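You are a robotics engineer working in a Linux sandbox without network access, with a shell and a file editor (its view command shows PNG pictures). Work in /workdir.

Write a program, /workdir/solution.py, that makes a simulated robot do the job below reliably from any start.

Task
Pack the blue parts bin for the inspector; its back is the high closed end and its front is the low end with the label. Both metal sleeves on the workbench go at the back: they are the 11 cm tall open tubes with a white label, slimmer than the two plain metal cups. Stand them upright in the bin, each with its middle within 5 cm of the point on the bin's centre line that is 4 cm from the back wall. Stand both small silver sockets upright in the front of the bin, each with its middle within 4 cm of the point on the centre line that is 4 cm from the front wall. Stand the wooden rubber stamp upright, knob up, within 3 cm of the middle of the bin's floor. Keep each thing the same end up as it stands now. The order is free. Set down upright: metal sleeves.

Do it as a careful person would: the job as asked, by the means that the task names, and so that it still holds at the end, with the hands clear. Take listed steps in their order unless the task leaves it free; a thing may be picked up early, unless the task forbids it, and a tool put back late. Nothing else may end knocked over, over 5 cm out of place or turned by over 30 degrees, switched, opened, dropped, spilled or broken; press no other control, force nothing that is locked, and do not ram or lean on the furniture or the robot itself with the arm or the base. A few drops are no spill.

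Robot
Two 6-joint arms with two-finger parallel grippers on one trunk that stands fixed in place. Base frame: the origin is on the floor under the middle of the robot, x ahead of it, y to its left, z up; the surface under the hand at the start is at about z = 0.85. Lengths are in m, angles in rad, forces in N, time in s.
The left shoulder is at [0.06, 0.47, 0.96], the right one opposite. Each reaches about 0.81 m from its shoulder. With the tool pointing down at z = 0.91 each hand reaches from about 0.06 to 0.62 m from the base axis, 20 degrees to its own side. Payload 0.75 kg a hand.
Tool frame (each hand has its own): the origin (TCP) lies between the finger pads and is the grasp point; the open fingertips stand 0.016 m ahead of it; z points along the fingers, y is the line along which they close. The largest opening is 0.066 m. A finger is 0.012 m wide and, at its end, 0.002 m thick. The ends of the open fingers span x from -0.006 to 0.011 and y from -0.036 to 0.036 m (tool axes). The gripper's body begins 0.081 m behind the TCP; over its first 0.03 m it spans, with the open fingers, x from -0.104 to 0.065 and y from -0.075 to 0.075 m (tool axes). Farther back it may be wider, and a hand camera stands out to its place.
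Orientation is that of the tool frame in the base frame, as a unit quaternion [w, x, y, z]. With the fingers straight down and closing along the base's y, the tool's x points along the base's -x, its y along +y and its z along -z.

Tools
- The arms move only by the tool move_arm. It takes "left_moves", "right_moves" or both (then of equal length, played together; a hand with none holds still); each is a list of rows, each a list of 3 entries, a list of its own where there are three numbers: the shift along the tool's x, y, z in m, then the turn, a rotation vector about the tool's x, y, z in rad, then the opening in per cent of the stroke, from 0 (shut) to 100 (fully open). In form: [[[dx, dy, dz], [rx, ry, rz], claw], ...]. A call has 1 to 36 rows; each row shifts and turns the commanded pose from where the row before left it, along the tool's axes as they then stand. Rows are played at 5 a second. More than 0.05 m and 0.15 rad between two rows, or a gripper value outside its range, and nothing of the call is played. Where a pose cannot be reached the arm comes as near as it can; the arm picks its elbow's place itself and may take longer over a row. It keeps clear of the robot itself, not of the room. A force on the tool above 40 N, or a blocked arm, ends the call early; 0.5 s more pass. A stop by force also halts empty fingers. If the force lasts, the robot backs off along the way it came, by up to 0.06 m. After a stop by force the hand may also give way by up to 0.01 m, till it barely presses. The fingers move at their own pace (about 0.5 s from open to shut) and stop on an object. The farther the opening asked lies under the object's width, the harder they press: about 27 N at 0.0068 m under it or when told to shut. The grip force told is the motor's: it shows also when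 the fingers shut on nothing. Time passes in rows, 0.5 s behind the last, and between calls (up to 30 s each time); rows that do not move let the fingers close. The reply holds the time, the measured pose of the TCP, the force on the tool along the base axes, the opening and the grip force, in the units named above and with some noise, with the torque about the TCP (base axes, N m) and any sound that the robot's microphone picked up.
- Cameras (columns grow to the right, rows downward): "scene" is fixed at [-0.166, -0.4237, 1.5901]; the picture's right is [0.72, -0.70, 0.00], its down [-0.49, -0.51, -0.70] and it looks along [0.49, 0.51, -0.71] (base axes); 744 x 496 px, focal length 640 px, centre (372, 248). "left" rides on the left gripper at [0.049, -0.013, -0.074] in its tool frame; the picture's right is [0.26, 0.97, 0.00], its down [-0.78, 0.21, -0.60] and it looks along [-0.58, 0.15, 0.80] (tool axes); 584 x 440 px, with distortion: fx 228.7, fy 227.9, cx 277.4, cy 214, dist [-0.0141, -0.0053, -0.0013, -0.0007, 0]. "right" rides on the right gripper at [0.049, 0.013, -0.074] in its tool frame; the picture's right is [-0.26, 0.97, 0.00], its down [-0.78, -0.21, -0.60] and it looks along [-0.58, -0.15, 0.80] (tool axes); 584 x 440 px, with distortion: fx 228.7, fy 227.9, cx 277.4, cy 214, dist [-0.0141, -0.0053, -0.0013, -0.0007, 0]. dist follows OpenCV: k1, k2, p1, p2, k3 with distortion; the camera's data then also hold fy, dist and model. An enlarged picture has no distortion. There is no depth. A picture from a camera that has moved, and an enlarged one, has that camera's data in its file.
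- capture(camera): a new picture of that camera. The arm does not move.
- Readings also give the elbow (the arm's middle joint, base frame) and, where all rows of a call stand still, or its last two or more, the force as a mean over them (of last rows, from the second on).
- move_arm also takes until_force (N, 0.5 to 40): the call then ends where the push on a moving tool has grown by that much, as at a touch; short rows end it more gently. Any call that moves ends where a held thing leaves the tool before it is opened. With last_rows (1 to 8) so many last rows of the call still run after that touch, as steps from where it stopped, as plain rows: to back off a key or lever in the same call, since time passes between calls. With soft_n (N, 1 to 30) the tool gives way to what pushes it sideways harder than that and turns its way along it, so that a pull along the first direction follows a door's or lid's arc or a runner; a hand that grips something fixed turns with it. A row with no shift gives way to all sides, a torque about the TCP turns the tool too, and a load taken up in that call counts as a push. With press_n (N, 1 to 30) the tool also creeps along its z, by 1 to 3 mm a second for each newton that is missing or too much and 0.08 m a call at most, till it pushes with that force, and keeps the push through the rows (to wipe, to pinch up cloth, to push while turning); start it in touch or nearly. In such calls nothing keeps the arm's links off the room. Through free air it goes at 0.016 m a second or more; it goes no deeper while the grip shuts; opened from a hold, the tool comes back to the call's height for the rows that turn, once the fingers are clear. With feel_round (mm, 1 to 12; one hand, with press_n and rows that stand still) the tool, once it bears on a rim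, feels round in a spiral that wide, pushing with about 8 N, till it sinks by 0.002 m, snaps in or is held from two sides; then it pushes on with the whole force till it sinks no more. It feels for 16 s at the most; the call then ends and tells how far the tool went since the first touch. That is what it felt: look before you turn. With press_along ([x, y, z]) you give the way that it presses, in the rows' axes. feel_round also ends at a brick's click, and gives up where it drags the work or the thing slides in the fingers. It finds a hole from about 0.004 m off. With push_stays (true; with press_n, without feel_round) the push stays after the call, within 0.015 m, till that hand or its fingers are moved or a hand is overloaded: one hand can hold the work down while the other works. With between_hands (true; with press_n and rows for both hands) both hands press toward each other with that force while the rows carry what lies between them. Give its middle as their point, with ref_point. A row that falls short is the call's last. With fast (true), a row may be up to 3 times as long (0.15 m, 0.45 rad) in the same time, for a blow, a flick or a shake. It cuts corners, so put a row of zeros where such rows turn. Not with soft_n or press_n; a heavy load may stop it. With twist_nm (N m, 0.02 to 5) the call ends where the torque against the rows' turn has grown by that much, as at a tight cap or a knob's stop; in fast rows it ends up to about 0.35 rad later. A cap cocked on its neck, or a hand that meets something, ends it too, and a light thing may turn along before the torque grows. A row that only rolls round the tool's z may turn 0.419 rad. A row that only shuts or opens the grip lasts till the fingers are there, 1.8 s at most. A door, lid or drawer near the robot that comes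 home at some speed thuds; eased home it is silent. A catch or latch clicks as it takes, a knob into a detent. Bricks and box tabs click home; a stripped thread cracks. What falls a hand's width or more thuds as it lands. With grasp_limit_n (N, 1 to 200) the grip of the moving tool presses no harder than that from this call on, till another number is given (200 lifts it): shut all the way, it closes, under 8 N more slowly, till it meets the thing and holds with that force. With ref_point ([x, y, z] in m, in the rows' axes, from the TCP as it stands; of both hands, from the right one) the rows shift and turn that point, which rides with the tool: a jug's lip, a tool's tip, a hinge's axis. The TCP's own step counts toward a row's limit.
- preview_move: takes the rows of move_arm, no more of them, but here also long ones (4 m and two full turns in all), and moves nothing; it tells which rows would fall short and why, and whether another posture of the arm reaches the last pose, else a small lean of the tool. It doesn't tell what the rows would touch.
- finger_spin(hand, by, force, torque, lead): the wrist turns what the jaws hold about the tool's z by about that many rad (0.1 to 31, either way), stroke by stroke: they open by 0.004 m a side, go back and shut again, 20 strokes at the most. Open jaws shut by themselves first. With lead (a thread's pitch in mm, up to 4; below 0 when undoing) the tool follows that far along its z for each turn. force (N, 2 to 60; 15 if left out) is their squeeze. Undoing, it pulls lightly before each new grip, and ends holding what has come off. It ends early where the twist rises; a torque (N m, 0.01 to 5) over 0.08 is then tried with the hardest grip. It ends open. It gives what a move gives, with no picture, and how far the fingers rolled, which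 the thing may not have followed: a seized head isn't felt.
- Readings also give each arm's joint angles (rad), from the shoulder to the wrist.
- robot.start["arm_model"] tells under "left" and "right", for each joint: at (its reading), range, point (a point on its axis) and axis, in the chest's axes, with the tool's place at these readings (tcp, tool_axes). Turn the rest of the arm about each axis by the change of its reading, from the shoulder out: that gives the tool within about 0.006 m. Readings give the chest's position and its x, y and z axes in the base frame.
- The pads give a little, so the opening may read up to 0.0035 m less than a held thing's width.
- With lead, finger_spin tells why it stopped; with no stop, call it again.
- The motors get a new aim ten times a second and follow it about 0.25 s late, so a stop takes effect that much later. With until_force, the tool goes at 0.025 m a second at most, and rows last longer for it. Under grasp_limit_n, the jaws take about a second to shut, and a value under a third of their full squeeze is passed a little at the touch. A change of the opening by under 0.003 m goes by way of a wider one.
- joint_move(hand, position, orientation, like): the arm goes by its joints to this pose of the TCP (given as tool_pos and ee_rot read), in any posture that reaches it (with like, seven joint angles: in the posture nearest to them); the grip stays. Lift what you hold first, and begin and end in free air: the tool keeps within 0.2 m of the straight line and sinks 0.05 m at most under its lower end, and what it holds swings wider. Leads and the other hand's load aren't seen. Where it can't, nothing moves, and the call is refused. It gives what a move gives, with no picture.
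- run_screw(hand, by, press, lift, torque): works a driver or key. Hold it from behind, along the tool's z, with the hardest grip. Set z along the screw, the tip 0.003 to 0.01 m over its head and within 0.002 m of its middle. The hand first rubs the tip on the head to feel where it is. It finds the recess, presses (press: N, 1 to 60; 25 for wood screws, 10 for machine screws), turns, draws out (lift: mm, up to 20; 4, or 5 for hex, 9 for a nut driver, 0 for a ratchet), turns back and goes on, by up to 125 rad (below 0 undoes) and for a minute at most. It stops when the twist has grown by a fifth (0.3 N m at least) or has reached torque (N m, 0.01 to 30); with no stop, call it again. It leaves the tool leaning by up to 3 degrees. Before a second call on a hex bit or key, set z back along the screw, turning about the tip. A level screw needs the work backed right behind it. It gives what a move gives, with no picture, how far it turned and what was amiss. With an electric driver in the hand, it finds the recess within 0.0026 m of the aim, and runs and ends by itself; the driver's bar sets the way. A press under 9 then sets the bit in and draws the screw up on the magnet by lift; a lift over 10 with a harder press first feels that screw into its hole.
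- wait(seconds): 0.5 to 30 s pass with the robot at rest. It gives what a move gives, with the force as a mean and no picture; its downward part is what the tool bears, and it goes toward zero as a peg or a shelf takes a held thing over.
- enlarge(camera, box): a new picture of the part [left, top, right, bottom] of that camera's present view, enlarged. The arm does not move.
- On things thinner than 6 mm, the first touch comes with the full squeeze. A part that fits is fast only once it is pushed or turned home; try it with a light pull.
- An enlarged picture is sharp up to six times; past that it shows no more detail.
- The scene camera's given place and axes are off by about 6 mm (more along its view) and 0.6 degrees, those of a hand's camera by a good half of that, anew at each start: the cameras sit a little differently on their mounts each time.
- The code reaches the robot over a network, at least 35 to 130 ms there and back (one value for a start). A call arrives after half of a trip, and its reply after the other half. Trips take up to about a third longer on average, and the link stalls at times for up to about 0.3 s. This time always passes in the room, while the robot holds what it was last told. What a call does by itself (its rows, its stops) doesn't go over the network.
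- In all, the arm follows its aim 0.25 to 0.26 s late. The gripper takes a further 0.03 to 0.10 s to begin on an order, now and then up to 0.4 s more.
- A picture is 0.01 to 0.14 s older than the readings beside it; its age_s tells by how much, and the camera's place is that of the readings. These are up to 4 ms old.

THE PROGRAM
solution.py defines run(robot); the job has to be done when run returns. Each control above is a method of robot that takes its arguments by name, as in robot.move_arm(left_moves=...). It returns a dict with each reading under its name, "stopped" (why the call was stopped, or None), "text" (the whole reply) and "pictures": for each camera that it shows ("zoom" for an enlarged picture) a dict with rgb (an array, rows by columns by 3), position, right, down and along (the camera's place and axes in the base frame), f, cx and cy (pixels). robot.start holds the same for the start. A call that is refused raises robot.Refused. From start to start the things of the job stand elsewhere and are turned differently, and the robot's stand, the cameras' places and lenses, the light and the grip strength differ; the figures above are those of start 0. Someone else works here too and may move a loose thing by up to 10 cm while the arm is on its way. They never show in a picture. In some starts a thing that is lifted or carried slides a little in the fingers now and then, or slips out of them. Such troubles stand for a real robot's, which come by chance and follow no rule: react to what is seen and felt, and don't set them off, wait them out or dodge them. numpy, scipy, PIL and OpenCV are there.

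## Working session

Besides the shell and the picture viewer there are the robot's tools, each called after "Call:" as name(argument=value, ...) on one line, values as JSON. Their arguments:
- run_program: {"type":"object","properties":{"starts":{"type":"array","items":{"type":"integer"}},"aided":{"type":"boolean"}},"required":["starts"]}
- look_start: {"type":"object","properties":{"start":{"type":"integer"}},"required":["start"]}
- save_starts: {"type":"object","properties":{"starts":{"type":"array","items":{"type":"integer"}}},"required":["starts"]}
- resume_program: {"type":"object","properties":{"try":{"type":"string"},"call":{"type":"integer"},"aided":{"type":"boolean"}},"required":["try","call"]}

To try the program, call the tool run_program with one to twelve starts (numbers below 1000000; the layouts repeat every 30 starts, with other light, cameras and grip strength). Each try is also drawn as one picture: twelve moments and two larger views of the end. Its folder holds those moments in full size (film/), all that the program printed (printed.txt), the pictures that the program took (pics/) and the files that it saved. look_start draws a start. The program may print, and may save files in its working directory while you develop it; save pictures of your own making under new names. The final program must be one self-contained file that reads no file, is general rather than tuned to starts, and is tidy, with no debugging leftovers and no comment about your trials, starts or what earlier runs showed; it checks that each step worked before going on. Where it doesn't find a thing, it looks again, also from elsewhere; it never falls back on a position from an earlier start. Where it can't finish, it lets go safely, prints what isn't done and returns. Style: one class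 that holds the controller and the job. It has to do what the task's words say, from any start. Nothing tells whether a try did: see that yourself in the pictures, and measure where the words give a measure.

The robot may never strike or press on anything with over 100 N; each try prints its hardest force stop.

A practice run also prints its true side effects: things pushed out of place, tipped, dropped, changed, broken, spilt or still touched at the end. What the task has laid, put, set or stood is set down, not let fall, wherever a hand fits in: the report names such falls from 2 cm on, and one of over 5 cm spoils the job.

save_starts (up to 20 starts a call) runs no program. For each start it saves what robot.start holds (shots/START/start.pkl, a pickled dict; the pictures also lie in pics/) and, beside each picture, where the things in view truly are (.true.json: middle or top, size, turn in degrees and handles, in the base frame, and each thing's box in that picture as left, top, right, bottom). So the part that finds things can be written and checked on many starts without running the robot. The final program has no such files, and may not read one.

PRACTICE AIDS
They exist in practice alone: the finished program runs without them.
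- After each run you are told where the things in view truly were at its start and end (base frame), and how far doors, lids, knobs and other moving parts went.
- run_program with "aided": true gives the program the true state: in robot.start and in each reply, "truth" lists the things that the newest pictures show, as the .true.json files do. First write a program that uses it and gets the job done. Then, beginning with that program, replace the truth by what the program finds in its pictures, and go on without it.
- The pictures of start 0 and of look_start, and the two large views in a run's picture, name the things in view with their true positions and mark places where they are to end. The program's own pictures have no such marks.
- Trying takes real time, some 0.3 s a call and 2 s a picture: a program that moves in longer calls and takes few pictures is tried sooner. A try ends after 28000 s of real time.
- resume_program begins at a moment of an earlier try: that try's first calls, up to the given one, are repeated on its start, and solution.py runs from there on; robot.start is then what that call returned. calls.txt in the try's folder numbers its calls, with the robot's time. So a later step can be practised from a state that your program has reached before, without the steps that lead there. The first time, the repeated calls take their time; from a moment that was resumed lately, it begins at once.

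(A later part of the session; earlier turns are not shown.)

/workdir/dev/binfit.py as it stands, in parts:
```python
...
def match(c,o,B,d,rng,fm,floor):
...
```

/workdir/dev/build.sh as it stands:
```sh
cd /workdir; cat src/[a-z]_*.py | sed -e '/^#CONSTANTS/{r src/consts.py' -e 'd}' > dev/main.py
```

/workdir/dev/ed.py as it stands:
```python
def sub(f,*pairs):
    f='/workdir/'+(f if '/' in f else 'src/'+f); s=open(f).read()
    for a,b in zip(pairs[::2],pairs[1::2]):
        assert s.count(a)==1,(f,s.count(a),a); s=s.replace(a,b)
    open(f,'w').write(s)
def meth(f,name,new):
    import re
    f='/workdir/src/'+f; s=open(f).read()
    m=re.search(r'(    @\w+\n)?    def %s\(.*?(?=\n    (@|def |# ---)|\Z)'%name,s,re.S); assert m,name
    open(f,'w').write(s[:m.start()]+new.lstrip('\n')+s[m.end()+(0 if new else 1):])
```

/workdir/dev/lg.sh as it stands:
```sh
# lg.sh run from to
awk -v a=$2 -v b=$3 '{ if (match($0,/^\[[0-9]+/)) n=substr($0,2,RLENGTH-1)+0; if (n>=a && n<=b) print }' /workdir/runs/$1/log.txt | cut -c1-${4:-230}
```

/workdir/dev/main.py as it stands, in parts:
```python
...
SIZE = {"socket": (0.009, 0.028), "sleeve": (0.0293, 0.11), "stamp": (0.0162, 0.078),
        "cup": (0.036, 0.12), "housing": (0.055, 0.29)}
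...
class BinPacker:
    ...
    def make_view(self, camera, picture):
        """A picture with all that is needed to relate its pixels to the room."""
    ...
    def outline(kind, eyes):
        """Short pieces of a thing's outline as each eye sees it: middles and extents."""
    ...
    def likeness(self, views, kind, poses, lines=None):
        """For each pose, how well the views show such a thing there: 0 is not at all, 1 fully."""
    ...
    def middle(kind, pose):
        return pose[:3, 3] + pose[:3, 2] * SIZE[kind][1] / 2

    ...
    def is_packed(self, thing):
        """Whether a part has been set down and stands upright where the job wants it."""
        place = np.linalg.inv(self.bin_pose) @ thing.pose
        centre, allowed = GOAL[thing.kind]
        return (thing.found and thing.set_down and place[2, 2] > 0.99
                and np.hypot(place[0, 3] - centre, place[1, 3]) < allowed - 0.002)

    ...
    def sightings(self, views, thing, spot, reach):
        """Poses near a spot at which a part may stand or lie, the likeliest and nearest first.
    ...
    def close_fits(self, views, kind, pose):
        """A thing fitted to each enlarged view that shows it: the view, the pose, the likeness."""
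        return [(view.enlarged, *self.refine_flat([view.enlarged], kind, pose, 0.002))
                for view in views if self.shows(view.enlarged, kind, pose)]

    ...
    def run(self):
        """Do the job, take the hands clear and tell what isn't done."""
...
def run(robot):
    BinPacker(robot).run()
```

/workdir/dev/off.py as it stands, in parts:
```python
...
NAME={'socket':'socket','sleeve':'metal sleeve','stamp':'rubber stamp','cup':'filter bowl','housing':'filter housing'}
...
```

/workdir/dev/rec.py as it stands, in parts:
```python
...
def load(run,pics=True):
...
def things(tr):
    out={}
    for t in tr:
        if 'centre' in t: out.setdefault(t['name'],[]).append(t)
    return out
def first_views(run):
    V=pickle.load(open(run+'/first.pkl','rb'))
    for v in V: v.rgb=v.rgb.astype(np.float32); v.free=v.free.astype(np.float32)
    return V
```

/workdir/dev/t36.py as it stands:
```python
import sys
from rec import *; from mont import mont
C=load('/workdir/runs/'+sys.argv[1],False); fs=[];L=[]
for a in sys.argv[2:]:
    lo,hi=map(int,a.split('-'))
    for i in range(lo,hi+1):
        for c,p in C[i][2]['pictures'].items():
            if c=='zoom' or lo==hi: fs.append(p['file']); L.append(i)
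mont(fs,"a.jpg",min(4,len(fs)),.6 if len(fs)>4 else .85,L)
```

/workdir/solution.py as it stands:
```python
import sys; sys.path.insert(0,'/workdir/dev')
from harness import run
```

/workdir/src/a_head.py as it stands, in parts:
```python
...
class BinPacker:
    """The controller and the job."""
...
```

Call:
run_program(starts=[1004,1005,1008,1011], aided=true)

```text
start 1004: the program ran to its end; ended at 568 s after 365 calls; force stops 0; side effects: none; picture: runs/024_start1004/film.png
truly, at the start (base frame, m): socket middle [0.271, 0.055, 0.864], turned -12.0 degrees; parts bin top [0.356, -0.101, 0.854], turned -177.0 degrees; socket middle [0.278, -0.331, 0.864], turned -17.0 degrees; rubber stamp middle [0.283, 0.334, 0.889], turned -90.0 degrees; metal sleeve middle [0.396, 0.178, 0.905], turned 161.0 degrees; metal sleeve middle [0.372, -0.27, 0.905], turned 95.0 degrees; parts bin middle [0.356, -0.101, 0.912], turned -177.0 degrees; scouring pad middle [0.545, -0.255, 0.855]; filter housing middle [0.605, 0.165, 0.995], turned -86.0 degrees; filter bowl middle [0.54, 0.375, 0.91], turned -90.0 degrees; dust cap middle [0.57, -0.53, 0.858], turned -90.0 degrees; sander trigger middle [0.751, -0.293, 0.902], turned to -0.0 degrees (shut 0.0, open 6.0); belt sander middle [0.669, -0.332, 0.868], turned -90.0 degrees
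truly, at the end (base frame, m): socket middle [0.383, -0.043, 0.868], turned -87.0 degrees; parts bin top [0.356, -0.101, 0.854], turned -177.0 degrees; socket middle [0.338, -0.046, 0.868], turned -3.0 degrees; rubber stamp middle [0.344, -0.093, 0.893], turned 137.0 degrees; metal sleeve middle [0.392, -0.145, 0.909], turned 102.0 degrees; metal sleeve middle [0.323, -0.149, 0.909], turned -176.0 degrees; filter bowl middle [0.54, 0.375, 0.91], turned -90.0 degrees; dust cap middle [0.57, -0.53, 0.858], turned -90.0 degrees
truly, parts that move: sander trigger turns from 0 (shut) to 6 (open) degrees: -0 at the start, -0 to -0 on the way, -0 at the end
52 lost socket(270,56,864) err(13,-51,0) T0; 52 take failed socket; 72 find_again True socket(255,104,864) err(-2,-2,0) T0
The bin is packed. cpu 52

start 1005: the program ran to its end; ended at 470 s after 318 calls; force stops 0; side effects: none; picture: runs/024_start1005/film.png
truly, at the start (base frame, m): socket middle [0.302, 0.072, 0.864], turned -58.0 degrees; parts bin top [0.311, -0.118, 0.854], turned -114.0 degrees; socket middle [0.284, -0.34, 0.864], turned -109.0 degrees; rubber stamp middle [0.363, 0.322, 0.889], turned -90.0 degrees; metal sleeve middle [0.422, 0.129, 0.905], turned -180.0 degrees; metal sleeve middle [0.395, -0.303, 0.905], turned 78.0 degrees; parts bin middle [0.311, -0.118, 0.912], turned -114.0 degrees; scouring pad middle [0.545, -0.255, 0.855]; filter housing middle [0.605, 0.165, 0.995], turned -86.0 degrees; filter bowl middle [0.54, 0.375, 0.91], turned -90.0 degrees; dust cap middle [0.57, -0.53, 0.858], turned -90.0 degrees; sander trigger middle [0.751, -0.293, 0.902], turned to -0.0 degrees (shut 0.0, open 6.0); belt sander middle [0.669, -0.332, 0.868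], turned -90.0 degrees
truly, at the end (base frame, m): socket middle [0.266, -0.066, 0.868], turned -59.0 degrees; parts bin top [0.306, -0.113, 0.854], turned -114.0 degrees; socket middle [0.256, -0.091, 0.868], turned -100.0 degrees; rubber stamp middle [0.287, -0.123, 0.893], turned -148.0 degrees; metal sleeve middle [0.36, -0.1, 0.909], turned -171.0 degrees; metal sleeve middle [0.332, -0.163, 0.909], turned 84.0 degrees; filter bowl middle [0.54, 0.375, 0.91], turned -90.0 degrees; dust cap middle [0.57, -0.53, 0.858], turned -90.0 degrees
truly, parts that move: sander trigger turns from 0 (shut) to 6 (open) degrees: -0 at the start, -0 to -0 on the way, -0 at the end
210 lost socket(259,-93,868) err(2,-4,0) T0; 210 take failed sleeve; 226 find_again True socket(257,-89,868) err(0,1,0) T0
The bin is packed. cpu 43

start 1008: the program ran to its end; ended at 425 s after 298 calls; force stops 0; side effects: none; picture: runs/024_start1008/film.png
truly, at the start (base frame, m): socket middle [0.334, 0.088, 0.864], turned -162.0 degrees; socket middle [0.316, -0.302, 0.864], turned 52.0 degrees; rubber stamp middle [0.299, 0.186, 0.889], turned -90.0 degrees; metal sleeve middle [0.456, 0.098, 0.905], turned -22.0 degrees; metal sleeve middle [0.466, -0.312, 0.905], turned 108.0 degrees; parts bin middle [0.371, -0.057, 0.912], turned 74.0 degrees; scouring pad middle [0.595, -0.205, 0.855]; dust cap middle [0.62, -0.48, 0.858], turned -90.0 degrees; filter housing middle [0.655, 0.215, 0.995], turned -86.0 degrees
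truly, at the end (base frame, m): socket middle [0.42, -0.095, 0.868], turned -164.0 degrees; parts bin top [0.371, -0.057, 0.854], turned 74.0 degrees; socket middle [0.431, -0.055, 0.868], turned 66.0 degrees; rubber stamp middle [0.376, -0.071, 0.893], turned -104.0 degrees; metal sleeve middle [0.319, -0.082, 0.909], turned -53.0 degrees; metal sleeve middle [0.339, -0.01, 0.909], turned 152.0 degrees; dust cap middle [0.62, -0.48, 0.858], turned -90.0 degrees

The bin is packed. cpu 41

start 1011: the program ran to its end; ended at 867 s after 554 calls; force stops 0; side effects: none; picture: runs/024_start1011/film.png
truly, at the start (base frame, m): socket middle [0.261, -0.016, 0.864], turned -55.0 degrees; parts bin top [0.331, -0.151, 0.854], turned 76.0 degrees; socket middle [0.262, -0.335, 0.864], turned -148.0 degrees; rubber stamp middle [0.28, 0.304, 0.889], turned -90.0 degrees; metal sleeve middle [0.429, -0.002, 0.905], turned 178.0 degrees; metal sleeve middle [0.433, -0.432, 0.905], turned -7.0 degrees; parts bin middle [0.331, -0.151, 0.912], turned 76.0 degrees; filter housing middle [0.605, 0.115, 0.995], turned -86.0 degrees; scouring pad middle [0.545, -0.305, 0.855]; filter bowl middle [0.54, 0.325, 0.91], turned -90.0 degrees
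truly, at the end (base frame, m): socket middle [0.378, -0.194, 0.868], turned -45.0 degrees; socket middle [0.392, -0.151, 0.868], turned -114.0 degrees; rubber stamp middle [0.344, -0.141, 0.893], turned -148.0 degrees; metal sleeve middle [0.279, -0.175, 0.909], turned -58.0 degrees; metal sleeve middle [0.297, -0.106, 0.909], turned 54.0 degrees; dust cap middle [0.57, -0.58, 0.858], turned -90.0 degrees; parts bin middle [0.331, -0.151, 0.912], turned 76.0 degrees; scouring pad middle [0.545, -0.305, 0.855]
truly, parts that move: sander trigger turns from 0 (shut) to 6 (open) degrees: -0 at the start, -0 to -0 on the way, -0 at the end; ultrasonic bath power button slides from 0 (shut) to 2 (open) mm: -0 at the start, -0 to -0 on the way, -0 at the end; ultrasonic bath timer knob turns from 0 (shut) to 270 (open) degrees: 0 at the start, 0 to 0 on the way, 0 at the end
) err(12,87,0) T0; 90 take failed socket; 108 find_again True socket(248,-425,864) err(0,-1,0) T0; 247 stopped in row 7 (right hand): the held thing left the tool; the commanded ; 247 bring failed sleeve; 265 find_again True sleeve(402,-185,883) tilt90 err(-30,251,-22) T0; 265 no plan sleeve False; 305 no plan sleeve False; 319 lost socket(392,-154,868) err(-1,0,0) T0; 334 find_again True socket(392,-154,868) err(-1,1,0) T0; 346  examine False (238,-264,879)  False; 365  examine False (431,-313,879)  False; 385  examine False (546,-12,879)  False; 408  examine False (181,-246,879)  False; 428  examine False (267,-13,879)  False; 455 find_again True sleeve(442,677,879) tilt90 err(-4,4,-1) T90
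The bin is packed. cpu 158
```

```bash
cd /workdir; sh dev/lg.sh 024_start1011 240 470 200 | grep -v -e ' lift True' -e 'lower True' | head -70; cd dev; python t36.py 024_start1011 248-265 440-455; cd ..; sed -n 248,256p runs/023_start1004/calls.txt | tr '\n' ';'; echo; grep -n enlarge runs/023_start1008/calls.txt | head -1;  grep -n enlarge runs/023_start1011/calls.txt | head -1; sed -n 208,226p runs/023_start1008/calls.txt | tr '\n' ';'; echo; sed -n 205,262p runs/023_start1011/calls.txt | tr '\n' ';'; echo; sed -n 312,340p runs/023_start1005/calls.txt | tr '\n' ';'
```

```text
[241 t354]  gap 0 -> 59.3 [11.5, 12.8, 3.9] foot 0 tilt 0
  !! call 247 t 362.5 ['stopped in row 7 (right hand): the held thing left the tool; the commanded pose is now the measured one']
[247 t362] ** bring failed sleeve
[253 t371]  bin True 0.83 [81, 76, 74] (-1,1,9)
[253 t371]  review 0.80 stamp(347,-143,893) err(2,1,0) T0 | 0.74 socket(377,-197,868) err(-1,0,0) T0 | 0.70 socket(391,-154,868) err(-1,0,0) T0
[253 t371]   search sleeve False 3 0.17 0.26(233,-172) 0.26(471,-245) 0.24(341,-155) 0.20(209,-52) 0.20(268,-28)
[253 t371]   search sleeve True 3 0.17 0.49(193,-32) 0.48(428,-165) 0.44(158,-156) 0.42(213,-111) 0.42(169,-85)
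[262 t384]   search sleeve False 3 0.05 0.22(384,-209) 0.20(409,-118) 0.17(473,-148) 0.10(435,-217)
[262 t384]   search sleeve True 3 0.05 0.56(402,-185) 0.42(456,-200) 0.41(377,-141) 0.17(464,-120)
[262 t384]   close sleeve(402,-185,883) tilt90 err(-30,251,-22) T0 0.69 0.68
[262 t384]   ends -0.12
[265 t389]   close sleeve(402,-185,883) tilt90 err(-30,251,-22) T0 
[265 t389]   ends 0.00
[265 t389]  examine True (428,-165,883) sleeve(402,-185,883) tilt90 err(-30,251,-22) T0 False
[265 t389] ** find_again True sleeve(402,-185,883) tilt90 err(-30,251,-22) T0
[265 t389] ** no plan sleeve False
[265 t389] PLAN sleeve right cost 2.7 pitch 22 to bin(45,-34) up 1
[267 t401]  review 0.82 sleeve(430,-436,905) err(-2,-0,0) T0
[270 t404]  review 0.80 sleeve(430,-437,905) err(-2,-1,0) T0
[274 t407]  review 0.85 sleeve(429,-437,905) err(-2,-1,0) T0
[279 t414]  gap 0 -> 57.9 [3.1, 0.4, 7.3] foot 0 tilt 0
[286 t423]  in hand (1,1,0) 0 deg sleeve(299,-110,1073) err(-0,3,-1) T0
[286 t423]  bin True 0.61 [18] (0,1,4)
[286 t423]  review 
[286 t423] replan sleeve right cost 2.4 pitch 22 to bin(45,-34) up 1
[292 t430]  in hand (-0,-0,-0) 0 deg sleeve(297,-108,947) err(-1,1,-1) T0
[299 t438]  gap 66 -> 65.7 [6.6, 5.7, 6.5] foot 4 tilt 0
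[303 t442]  review 0.88 sleeve(297,-106,909) err(-1,1,0) T0 | 0.56 stamp(345,-143,893) err(0,0,0) T0 | 0.73 socket(378,-195,868) err(-1,1,0) T0
[305 t445] ** no plan sleeve False
[319 t474]  bin True 0.80 [151, 171, 98, 110] (-0,-1,-10)
[319 t474]  review 0.83 sleeve(299,-107,909) err(1,2,0) T0 | 0.41 sleeve(401,-185,883) tilt90 err(103,-77,-26) T0 | 0.78 stamp(347,-143,893) err(2,1,0) T0 | 0.47 socket(378,-195,868) err(-0,3,0) T0 | 
[319 t474] ** lost socket(392,-154,868) err(-1,0,0) T0
[319 t474]   close sleeve(299,-107,909) err(1,2,0) T0 0.88 0.89
[319 t474]   close sleeve(401,-185,883) tilt90 err(103,-77,-26) T0 0.35 0.47
[319 t474]   close stamp(347,-143,893) err(2,1,0) T0 0.80 0.81
[319 t474]   close socket(378,-195,868) err(-0,3,0) T0 0.89 0.84
[319 t474]   close socket(392,-154,868) err(-1,0,0) T0 0.85 0.88
[325 t484]  bin True 0.83 [84, 60, 81] (-0,-1,4)
[325 t484]  review 0.86 sleeve(298,-111,909) err(0,-1,0) T0 | 0.78 stamp(345,-144,893) err(1,1,0) T0 | 0.74 socket(378,-197,868) err(-0,0,0) T0
[325 t484]   search socket False 3 0.17 0.73(377,-198) 0.73(392,-155) 0.39(368,-142) 0.37(268,-225) 0.35(330,-127)
[325 t484]   search socket True 3 0.17 0.67(327,-156) 0.52(361,-134) 0.51(502,-252) 0.50(459,-230) 0.48(251,-93)
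[334 t496]   search socket False 3 0.02 0.74(392,-154) 0.11(405,-169)
[334 t496]   search socket True 3 0.02 0.40(391,-158) 0.34(398,-150)
[334 t496]   close socket(392,-154,868) err(-1,1,0) T0 0.88 0.89 0.89
[334 t496]   close socket(391,-158,863) tilt90 err(-1,-3,-5) T0 0.53 0.45 0.36
[334 t496]   close socket(398,-150,863) tilt90 err(6,5,-5) T0 0.33 0.37 0.42
[334 t496]   ends 0.38
[334 t496]  examine True (392,-155,868) socket(392,-154,868) err(-1,1,0) T0 True
[334 t496] ** find_again True socket(392,-154,868) err(-1,1,0) T0
[340 t506]  bin True 0.84 [78, 54, 113] (-0,0,-6)
[340 t506]  review 0.77 stamp(345,-144,893) err(1,1,0) T0 | 0.68 socket(378,-197,868) err(0,1,0) T0 | 0.77 socket(391,-155,868) err(-0,0,0) T0
[340 t506]   search sleeve False 3 0.17 0.81(298,-109) 0.33(238,-176) 0.22(386,-211) 0.20(359,-107) 0.20(430,-79)
[340 t506]   search sleeve True 3 0.17 0.71(238,-264) 0.63(260,-147) 0.54(396,-183) 0.53(259,-79) 0.51(431,-313)
[346 t517]   search sleeve False 2 0.05 0.15(261,-266) 0.13(238,-309) 0.12(205,-221) 0.10(181,-307)
[346 t517]   search sleeve True 2 0.05 0.43(266,-242) 0.34(266,-292) 0.24(196,-257) 0.17(213,-299)
[346 t517]   close sleeve(266,-242,879) tilt90 err(-32,-133,-30) T0 0.23 0.56
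[346 t517] **  examine False (238,-264,879)  False
[355 t527]   search sleeve False 3 0.05 0.20(395,-271) 0.10(464,-281) 0.08(464,-332) 0.05(419,-369)
[355 t527]   search sleeve True 3 0.05 0.29(453,-309) 0.22(454,-351) 0.19(387,-282) 0.10(405,-323)
[365 t541]   search sleeve False 6 0.05 0.19(395,-271) 0.14(471,-281) 0.09(435,-338) 0.02(381,-330)
[365 t541]   search sleeve True 6 0.05 0.28(453,-309) 0.21(454,-351) 0.18(387,-282) 0.09(405,-323)
[365 t541] **  examine False (431,-313,879)  False
[375 t555]   search sleeve False 3 0.05 0.22(519,14) 0.18(487,-35) 0.12(600,-40) 0.06(597,19)
[375 t555]   search sleeve True 3 0.05 0.32(567,9) 0.31(525,33) 0.19(532,-54) 0.18(592,-53)
[385 t569]   search sleeve False 6 0.05 0.16(521,20) 0.11(599,-40) 0.08(574,37) 0.06(500,-32)
[385 t569]   search sleeve True 6 0.05 0.21(521,15) 0.16(567,10) 0.15(539,-27) 0.11(591,-54)
[385 t569] **  examine False (546,-12,879)  False
[391 t581]  bin True 0.85 [113, 121, 149] (0,1,0)
[391 t581]  review 0.77 stamp(345,-144,893) err(0,0,0) T0 | 0.68 socket(378,-197,868) err(-0,0,0) T0 | 0.77 socket(391,-155,868) err(-1,-0,0) T0
[391 t581]   search sleeve False 6 0.30 0.75(296,-109) 0.39(156,-233) 0.30(179,-161) 0.26(275,-42) 0.25(179,-377)
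248 392.3 s move_arm;249 393.8 s move_arm;250 393.9 s capture;251 395.4 s move_arm;252 396.9 s move_arm;253 397.0 s capture;254 398.5 s move_arm;255 400.0 s move_arm;256 401.3 s move_arm;
231:231 338.3 s enlarge
229:229 335.9 s enlarge
208 304.8 s move_arm;209 306.1 s move_arm;210 306.1 s capture;211 307.5 s move_arm;212 309.1 s move_arm;213 309.1 s capture;214 310.5 s move_arm;215 312.0 s move_arm;216 313.4 s move_arm;217 314.3 s move_arm;218 315.7 s move_arm;219 317.2 s move_arm;220 318.6 s move_arm;221 320.7 s move_arm;222 321.8 s move_arm;223 325.5 s move_arm;224 325.6 s capture;225 328.1 s move_arm;226 328.2 s capture;
205 303.1 s move_arm;206 304.7 s move_arm;207 304.7 s capture;208 306.0 s move_arm;209 307.3 s move_arm;210 307.4 s capture;211 308.8 s move_arm;212 309.6 s move_arm;213 310.7 s move_arm;214 311.7 s move_arm;215 313.0 s move_arm;216 314.2 s move_arm;217 316.2 s move_arm;218 318.0 s move_arm;219 318.7 s move_arm;220 319.7 s move_arm;221 323.1 s move_arm;222 323.1 s capture;223 325.7 s move_arm;224 325.9 s capture;225 328.5 s move_arm;226 328.5 s capture;227 335.8 s move_arm;228 335.8 s capture;229 335.9 s enlarge;230 338.5 s move_arm;231 338.5 s capture;232 338.6 s enlarge;233 341.2 s move_arm;234 341.2 s capture;235 341.3 s enlarge;236 346.3 s move_arm;237 346.3 s capture;238 346.4 s enlarge;239 351.0 s move_arm;240 351.1 s capture;241 352.5 s move_arm;242 354.1 s move_arm;243 354.1 s capture;244 355.1 s move_arm;245 356.3 s move_arm;246 356.4 s capture;247 357.4 s move_arm;248 358.3 s move_arm;249 359.5 s move_arm;250 363.2 s move_arm;251 363.3 s capture;252 365.9 s move_arm;253 365.9 s capture;254 368.5 s move_arm;255 368.5 s capture;256 376.1 s move_arm;257 379.1 s move_arm;258 379.2 s capture;259 379.2 s enlarge;260 381.8 s move_arm;261 381.9 s capture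;262 381.9 s enlarge;
312 462.5 s move_arm;313 463.7 s move_arm;314 466.4 s move_arm;315 466.5 s capture;316 468.0 s move_arm;317 469.4 s move_arm;318 469.5 s capture;319 470.9 s move_arm;320 472.4 s move_arm;321 472.4 s capture;322 473.9 s move_arm;323 475.3 s move_arm;324 476.7 s move_arm;325 477.7 s move_arm;326 479.1 s move_arm;327 480.6 s move_arm;328 482.0 s move_arm;329 483.2 s move_arm;330 484.4 s move_arm;331 485.6 s move_arm;332 487.2 s move_arm;333 491.1 s move_arm;334 491.1 s capture;335 493.8 s move_arm;336 493.9 s capture;337 496.5 s move_arm;338 496.6 s capture;339 503.0 s move_arm;340 503.1 s capture;
```

View /workdir/dev/a.jpg

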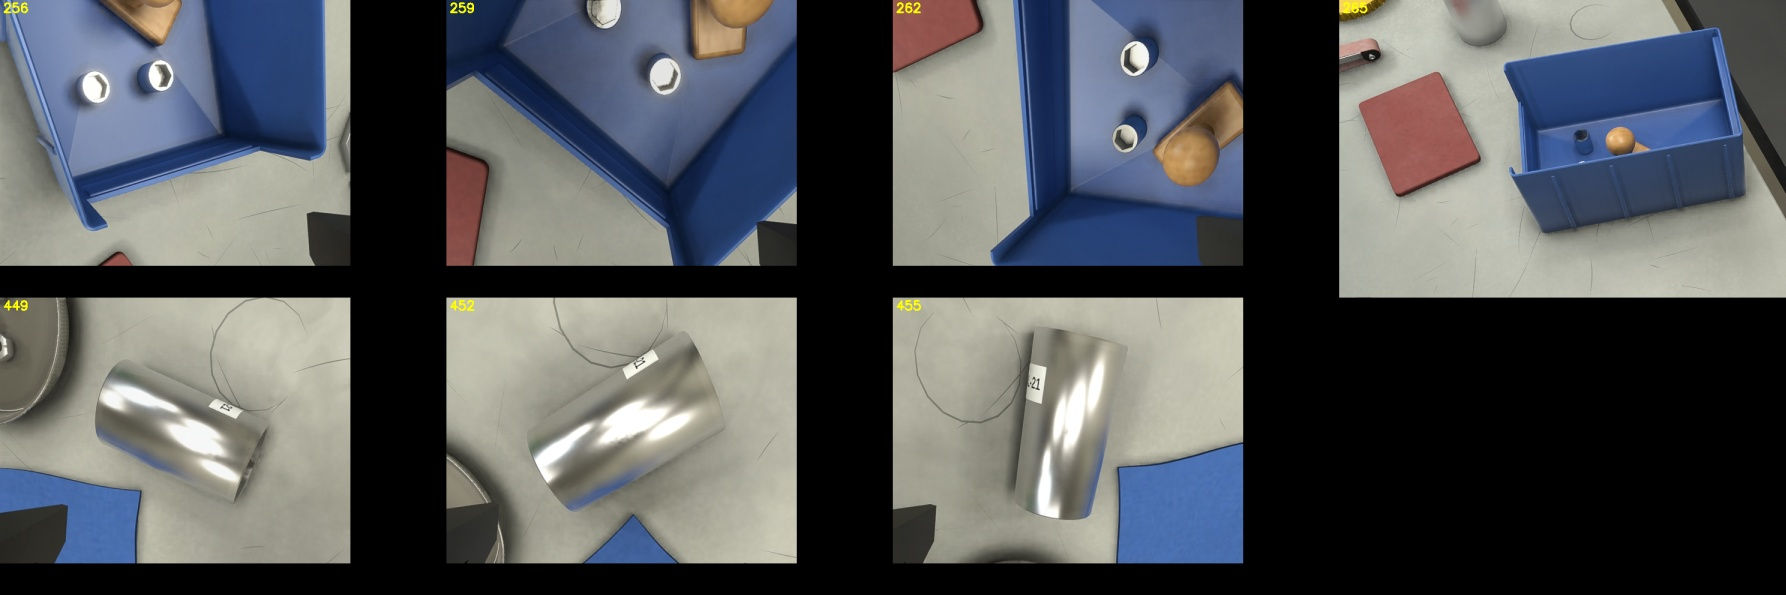

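```bash
cd /workdir; cat > dev/t43.py <<'E'
from off import *
from rec import first_views
import re
def one(run):
    ex=[(int(m[1]),np.array(list(map(float,m[2].split(','))))/1e3) for l in open(run+'/log.txt') for m in [re.match(r'\[(\d+) t\d+\].* examine \w+ \(([-\d,]+)\)',l)] if m]
    if not ex: return []
    kinds={}
    for l in open(run+'/log.txt'):
        m=re.match(r'\[(\d+) t\d+\]\s+search (\w+)',l)
        if m: kinds[int(m[1])]=m[2]
    L=load(run); S=sorted(int(f.split('_')[-1][:-4]) for f in glob.glob(run+'/state_*.pkl')); F=first_views(run); out=[]; last=0
    for n,spot in ex:
        s0=max(s for s in S if s<n); b=BinPacker.__new__(BinPacker); b.__dict__.update(pickle.load(open(f'{run}/state_{s0}.pkl','rb'))); b.first_views=F
        kind=kinds[max(k for k in kinds if k<=n)]; V=[]; TT={}
        for i in range(n+1):
            if 'time' in L[i][2] and 'left_finger_gap' in L[i][2]: b.readings=L[i][2]
            if i>max(last,s0) and L[i][0]=='enlarge' and L[i][1]['camera']!='scene':
                c=L[i][1]['camera']; v=b.make_view(c,L[i-1][2]['pictures'][c]); v.enlarged=b.make_view(c,L[i][2]['pictures']['zoom']); V.append(v); TT.update(things(L[i-1][2].get('truth',[])))
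        last=n
        if kind=='stamp' or not V: continue
        c=[t for t in b.parts if t.kind==kind]; t=min(c,key=lambda t:(t.found,b.is_packed(t),t.ends_known)); t.found=False
        def rims(k,e): p,x=b.outline(k,e); return p,x*(x[...,2:]==0)
        for pose in b.sightings(V,t,spot,1.7*SIZE[kind][0]):
            f=b.close_fits(V,kind,pose)
            if not f: continue
            T=min(TT.get(NAME[kind],[{'centre':[9,9,9],'tilt':0}]),key=lambda x:np.linalg.norm(x['centre']-b.middle(kind,pose))); d=np.linalg.norm((T['centre']-b.middle(kind,pose))[:2])
            ok=d<(.013 if kind=='sleeve' else .008) and (abs(T['tilt']-90)<40)==(pose[2,2]<.5)
            out.append((kind,pose[2,2]<.5,ok,np.mean([x[2] for x in f]),np.mean([b.likeness([v],kind,p[None],rims)[0] for v,p,_ in f]),b.likeness(F,kind,pose[None])[0],run[5:]+':%d'%n,d))
    return out
if __name__=='__main__':
    from multiprocessing import Pool
    R=[x for o in Pool(2).map(one,[r for a in sys.argv[1:] for r in sorted(glob.glob('runs/%s*'%a))],1) for x in o]; pickle.dump(R,open('/tmp/t43.pkl','wb'))
    for k in('sleeve','socket'):
      for ly in (True,False):
        for ok in(True,False):
            X=sorted([r for r in R if r[:3]==(k,ly,ok)],key=lambda r:r[3]*(1 if ok else -1)); print(k,'lying' if ly else 'up',ok,len(X),'min rim %.2f'%min([r[4] for r in X]+[9]))
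            for r in X[:7]: print('    %.2f rim %.2f before %.2f %s d%.0f'%(r[3:7]+(r[7]*1e3,)))
E
time python dev/t43.py 019 020 021 022 024 2>&1 | tail -70
```

```text
sleeve lying True 19 min rim 0.23
    0.51 rim 0.43 before 0.01 021_start110:275 d6
    0.57 rim 0.23 before 0.01 021_start110:296 d5
    0.63 rim 0.65 before -0.05 020_start61:345 d6
    0.66 rim 0.65 before -0.01 021_start110:348 d7
    0.66 rim 0.67 before -0.02 020_start91:373 d5
    0.67 rim 0.69 before -0.00 020_start101:262 d4
    0.67 rim 0.70 before -0.01 021_start119:288 d1
sleeve lying False 6 min rim -0.00
    0.47 rim -0.00 before 0.04 020_start91:421 d12752
    0.45 rim 0.44 before 0.15 021_start110:440 d9
    0.43 rim 0.02 before 0.09 020_start96:427 d58
    0.40 rim 0.20 before -0.05 021_start110:284 d77
    0.39 rim 0.47 before 0.11 024_start1011:346 d139
    0.28 rim 0.25 before -0.00 020_start96:478 d30
sleeve up True 12 min rim 0.78
    0.73 rim 0.78 before 0.01 019_start80:103 d5
    0.81 rim 0.86 before 0.04 019_start76:189 d3
    0.82 rim 0.84 before -0.01 020_start96:345 d4
    0.84 rim 0.86 before -0.06 019_start91:256 d4
    0.85 rim 0.87 before -0.04 020_start61:263 d6
    0.85 rim 0.87 before 0.01 022_start129:188 d2
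    0.85 rim 0.88 before -0.04 021_start119:392 d3
sleeve up False 1 min rim 0.90
    0.90 rim 0.90 before 0.02 020_start91:421 d12693
socket lying True 9 min rim 0.17
    0.32 rim 0.17 before 0.00 019_start3:445 d6
    0.70 rim 0.62 before 0.00 019_start78:96 d5
    0.70 rim 0.65 before -0.00 019_start78:146 d5
    0.71 rim 0.67 before 0.02 019_start84:204 d3
    0.71 rim 0.61 before 0.00 019_start68:123 d3
    0.74 rim 0.67 before 0.01 019_start69:79 d2
    0.80 rim 0.65 before -0.11 019_start85:80 d3
socket lying False 45 min rim 0.20
    0.75 rim 0.55 before -0.01 019_start3:129 d8
    0.62 rim 0.51 before -0.01 024_start1011:108 d11
    0.52 rim 0.39 before 0.04 019_start69:241 d4
    0.47 rim 0.34 before -0.05 020_start101:178 d12
    0.45 rim 0.33 before 0.01 024_start1011:334 d7
    0.44 rim 0.45 before -0.01 022_start131:113 d10
    0.44 rim 0.37 before 0.00 020_start91:72 d7
socket up True 22 min rim 0.50
    0.47 rim 0.50 before -0.01 020_start101:178 d7
    0.74 rim 0.78 before -0.00 021_start118:71 d5
    0.76 rim 0.80 before 0.63 019_start84:80 d1
    0.78 rim 0.83 before -0.01 019_start68:72 d3
    0.80 rim 0.82 before 0.03 019_start78:214 d5
    0.80 rim 0.79 before -0.00 024_start1011:108 d4
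    0.80 rim 0.83 before -0.00 019_start80:79 d6
socket up False 19 min rim 0.22
    0.89 rim 0.90 before -0.01 022_start131:113 d9
    0.51 rim 0.51 before 0.01 019_start69:241 d11
    0.47 rim 0.51 before 0.04 019_start85:80 d8
    0.43 rim 0.45 before 0.01 019_start84:80 d10
    0.42 rim 0.42 before 0.05 019_start3:445 d6
    0.41 rim 0.42 before 0.00 020_start102:102 d9
    0.40 rim 0.27 before -0.02 024_start1011:108 d13
real	0m49.839s
user	1m17.950s
sys	0m3.915s
```

```bash
cd /workdir && cp dev/good_023.py solution.py && cmp dev/main.py solution.py && wc -l solution.py && ls dev dev/src && cat dev/build.sh && cat dev/ed.py
```

```text
1580 solution.py
dev:
X.pkl
__pycache__
a.jpg
a.png
b.jpg
base.py
binfit.py
build.sh
cam.py
ctl.py
ed.py
good_016.py
good_023.py
harness.py
inhand.py
jfit.py
jl.py
lay.py
lg.sh
m0.jpg
m1.jpg
m2.jpg
m3.jpg
m4.jpg
main.py
measure.py
mont.py
off.py
p1.py
p2.py
p3.py
phys.py
rec.py
rv.py
slide.py
summ.py
t1.py
t10.py
t11.py
t12.py
t13.py
t14.py
t15.py
t16.py
t17.py
t18.py
t2.py
t20.py
t21.py
t22.py
t23.py
t24.py
t25.py
t26.py
t27.py
t28.py
t29.py
t3.py
t30.py
t31.py
t32.py
t33.py
t34.py
t35.py
t36.py
t37.py
t38.py
t39.py
t4.py
t40.py
t41.py
t42.py
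t43.py
t5.py
t6.py
t7.py
t8.py
t9.py
topple.py
v1.pyls: cannot access 'dev/src': No such file or directory
```

```bash
cd /workdir && cat dev/src/g_job.py
```

```text
cat: dev/src/g_job.py: No such file or directory
```

```bash
cd /workdir && ls . src && cat dev/build.sh && cat dev/ed.py && cat src/g_job.py
```

```text
.:
dev
pics
runs
shots
solution.py
src
start0

src:
a_head.py
b_motion.py
c_pictures.py
consts.py
d_things.py
e_plan.py
f_look.py
g_job.py
z_tail.py
cd /workdir; cat src/[a-z]_*.py | sed -e '/^#CONSTANTS/{r src/consts.py' -e 'd}' > dev/main.py
def sub(f,*pairs):
    f='/workdir/'+(f if '/' in f else 'src/'+f); s=open(f).read()
    for a,b in zip(pairs[::2],pairs[1::2]):
        assert s.count(a)==1,(f,s.count(a),a); s=s.replace(a,b)
    open(f,'w').write(s)
def meth(f,name,new):
    import re
    f='/workdir/src/'+f; s=open(f).read()
    m=re.search(r'(    @\w+\n)?    def %s\(.*?(?=\n    (@|def |# ---)|\Z)'%name,s,re.S); assert m,name
    open(f,'w').write(s[:m.start()]+new.lstrip('\n')+s[m.end()+(0 if new else 1):])

    # --------------------------------------------------------------------- handling

    def holds(self, hand, thing):
        return self.opening[hand] == 0 and self.gap(hand) > 0.6 * SIZE[thing.kind][0]

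    def lower(self, hand, place, grip, heights):
        """Creep down over a place, height by height, or till the ground is felt.

        False if the hand is stopped or held off on the way.
        """
        for height in heights:
            pose = self.above(hand, place, grip, height)
            allowed, sunk = min(0.003 + 0.3 * abs(height), 0.02), 0
            for _ in range(4):
                if not self.creep(hand, shift(z=sunk) @ pose, 0.022 + height / 5):
                    return False
                miss = (self.tool_pose(hand) - pose)[:3, 3]
                down = height + miss[2] < 0.006
                if self.support(hand) > (TOUCHING if down else PRESSING):
                    return down
                aside, sunk = np.linalg.norm(miss[:2]), np.clip(miss[2], -0.004, 0)
                if aside < 0.002 + 0.01 * height and miss[2] < allowed:
                    break
            if aside > 0.006 or miss[2] > allowed + 0.006:
                return False
        return True

    def lift(self, hand, place, grip, top=CARRY):
        """Go back up over a place, slowly at first. True if the hand was not stopped."""
        now = (self.tool_pose(hand) - place @ grip)[2, 3]
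        return all(self.creep(hand, self.above(hand, place, grip, height), 0.025 + height / 2)
                   for height in (0.015, 0.04, 0.07, 0.11, CARRY) if now + 0.01 < height <= top)

    def take(self, thing, move):
        """Reach for a thing, watching it and its neighbours, and grip it. True if it is held."""
        hand, grip, planned = move.hand, move.grip, thing.pose
        known = [other for other in self.parts if other.found]
        self.make_ready(hand)
        self.opening[hand] = float(100 * self.open_gap(thing.kind, grip) / STROKE)
        if not self.cruise(hand, self.above(hand, planned, grip, CARRY)):
            return False
        for heights in ((), (0.135, 0.105), (0.08, 0.058)):
            if not self.lower(hand, thing.pose, grip, heights):
                return False
            self.review([self.look(hand)])
            if (not all(other.found for other in known)
                    or np.linalg.norm((thing.pose - planned)[:3, 3]) > 0.008):
                return False
        if not self.lower(hand, thing.pose, grip, (0.04, 0.022, 0.007, 0)):
            return False
        self.set_gap(hand, 0)
        if not self.holds(hand, thing) or self.gap(hand) > self.width(thing.kind, grip) + 0.004:
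            self.set_gap(hand, self.open_gap(thing.kind, move.grip))
            thing.found = False
            return False
        off = step_between(thing.pose @ grip, self.tool_pose(hand))
        move.grip = grip @ nudge(off * (1, 0, 1, 0, 1, 0))  # the pads have put the rest right
        return True

    def fit_in_hand(self, view, kind, tool, believed):
        """The pose of a held thing, and its likeness.

        A slide or a swing between the pads has to show the more clearly the farther it goes.
        """
        pads = tool @ shift(PAD_X, 0, 0.005) @ turn("y", np.arctan2(-tool[2, 0], -tool[2, 2]))
        ball, play = 0.04 * (kind == "stamp"), 0.05 * SIZE[kind][0]
        steps = (play, play, play * (kind == "socket"), 0, 0, ball)
        start, likeness = self.refine([view], kind, believed, believed, steps)
        from_pads = np.linalg.inv(pads) @ start

        def proof(poses):
            slide = np.linalg.inv(pads) @ poses @ np.linalg.inv(from_pads)
            least, per_swing = SLIDE_PROOF[kind]
            sunk = slide[..., 2, 3]
            return least + per_swing * abs(slide[..., 0, 2]) + np.maximum(5 * sunk, -30 * sunk)

        across, swing, drop = np.array(list(product(
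            range(-3, 4), np.arange(-22, 23) * 0.04, np.arange(4) * 0.0015))).T
        fits = [(likeness, start, likeness)]
        for depth in np.arange(-0.003, 0.04, 0.006):
            poses = (pads @ shift(across * (0.0012 + 0.05 * depth), 0, depth + drop)
                     @ turn("y", swing) @ from_pads)
            best = (self.likeness([view], kind, poses) - proof(poses)).argmax()
            steps = (0.0005, 0.0007, 0.001, ball, 0.04 if swing[best] else ball, ball)
            pose, likeness = self.refine([view], kind, poses[best], pads, steps)
            fits.append((likeness - proof(pose), pose, likeness))
        return max(fits, key=lambda fit: fit[0])[1:]

    def look_past(self, thing, move):
        """Measure how a thing now sits in the hand, and give the view with it left out."""
        view, tool = self.look(move.hand), self.tool_pose(move.hand)
        pose, likeness = self.fit_in_hand(view, thing.kind, tool, tool @ np.linalg.inv(move.grip))
        if likeness > CONVINCING[thing.kind] and not self.askew(thing.kind, move.grip):
            move.grip = np.linalg.inv(pose) @ tool
        thing.pose = tool @ np.linalg.inv(move.grip)
        eye = (np.linalg.inv(thing.pose) @ view.pose)[:3, 3]
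        points = self.outline(thing.kind, eye[None])[0][0]
        hull = cv2.convexHull(self.project(view, carry_points(thing.pose, points)).astype(np.int32))
        cv2.fillConvexPoly(view.free, hull, 0)
        cv2.polylines(view.free, [hull], True, 0, 9)
        view.edges = None
        return view

    def carry(self, thing, move):
        """Take a held thing to high above its place. True if it gets there."""
        load = carry_points(np.linalg.inv(move.grip), self.thing_points(thing.kind))
        top = self.above(move.hand, move.place, move.grip, CARRY)
        return self.cruise(move.hand, top, load) and self.holds(move.hand, thing)

    def bring(self, thing, move):
        """Carry a held thing over its place, look, and choose the place anew. True if there."""
        hand = move.hand
        for looks_left in (2, 1, 0):
            top = self.above(hand, move.place, move.grip, CARRY)
            if not self.carry(thing, move):
                return False
            if not looks_left:
                break
            view = self.look_past(thing, move)
            if self.in_bin(move.place):
                self.track_bin([view])
            self.review([view])
            update = self.plan(thing, move)
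            if update.cost == np.inf:
                return False
            move.place = update.place
            change = step_between(top, self.above(hand, move.place, move.grip, CARRY))
            if np.linalg.norm(change[:3]) < 0.025 and np.linalg.norm(change[3:]) < 0.2:
                break
        return True

    def set_down(self, thing, move, slack):
        """Lower a held thing till it is borne. True if that is within `slack` of its place."""
        hand = move.hand
        if self.lower(hand, move.place, move.grip, (0.148, 0.13, 0.1, 0.065, 0.035)):
            self.look_past(thing, move)
            lead = self.lead[hand]
            landed = self.lower(hand, move.place, move.grip, (0.02, *np.arange(8, -13, -5) / 1000))
            self.relax(hand, lead)
            if landed:
                return self.holds(hand, thing)
        if not self.holds(hand, thing):
            return False
        self.look_past(thing, move)
        return np.linalg.norm((thing.pose - move.place)[:3, 3]) < slack

    def transfer(self, thing, move):
        """Carry out one planned move of a thing; failing that, put it back."""
        hand = move.hand
        if not self.take(thing, move):
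            self.lift(hand, thing.pose, move.grip)
            return
        origin, thing.found, thing.set_down = thing.pose, False, False
        first_grip = move.grip
        self.lift(hand, origin, move.grip)
        for slack in (0.007, 0.012, 0.02, np.inf):
            if not self.holds(hand, thing):
                thing.pose = self.tool_pose(hand) @ np.linalg.inv(move.grip)
                self.rise(hand)
                return
            if slack == np.inf:
                move.place, move.grip = origin, first_grip
                self.carry(thing, move)
                self.lower(hand, origin, first_grip, (0.13, 0.1, *np.arange(70, -11, -5) / 1000))
            elif self.bring(thing, move):
                if self.set_down(thing, move, slack):
                    break
                self.lift(hand, move.place, move.grip)
        self.set_gap(hand, self.open_gap(thing.kind, move.grip))
        thing.pose, thing.found, thing.set_down = move.place, True, True
        self.lift(hand, move.place, move.grip, 0.07)
        self.review([self.look(hand)])
        self.lift(hand, move.place, move.grip)
        if not thing.ends_known:
            self.examine(thing, self.middle(thing.kind, thing.pose))

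    # ---------------------------------------------------------------------- the job

    def inspect(self):
        """Look into the bin with both hands and check what stands in it."""
        views = [view for hand in HANDS
                 for view in self.look_from(hand, self.estimate[BIN], ROUND_A_SPOT[1:], zoom=2.4)]
        self.track_bin(views)
        self.review(views)
        for thing in self.parts:
            fits = self.close_fits(views, thing.kind, thing.pose)
            thing.found &= sum(fit[2] - CLOSE_PROOF for fit in fits) >= 0

    def step(self):
        """Find or move the next part that needs it. False if there is nothing more to try.

        The low things go first, but one that is hard to find or to get at waits for the others.
        """
        order = sorted(self.parts, key=lambda thing: (
            thing.searches, thing.found, list(GOAL).index(thing.kind), -thing.pose[1, 3]))
        best, chosen = SimpleNamespace(cost=np.inf), None
        for thing in order:
            if not thing.found and thing.searches < 3:
                thing.searches += not self.find_again(thing)
                return True
            if thing.found and not self.is_packed(thing) and thing.moves < 12:
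                move = self.plan(thing)
                if move.cost < best.cost:
                    best, chosen = move, thing
                if move.cost < (np.inf if self.in_bin(thing.pose) else AWKWARD):
                    break
        if chosen:
            chosen.moves += 1
            self.transfer(chosen, best)
        return chosen is not None

    def pack(self):
        """Find everything, then move the parts and inspect the bin till nothing is left to do."""
        views = self.survey() or self.survey()
        if not views:
            return
        self.take_stock(views)
        for _ in range(4):
            for _ in range(40):
                if not self.step():
                    break
            self.inspect()
            if not self.step():
                return

    def run(self):
        """Do the job, take the hands clear and tell what isn't done."""
        self.pack()
        for hand in HANDS:
            self.park(hand)
        left = [thing.kind for thing in self.parts if not self.is_packed(thing)]
        if not self.things:
            print("Not done: the bin was not found, nothing is packed.")
        elif left:
            print(f"Not done: not standing in its place in the bin: {', '.join(left)}.")
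        else:
            print("The bin is packed.")
```

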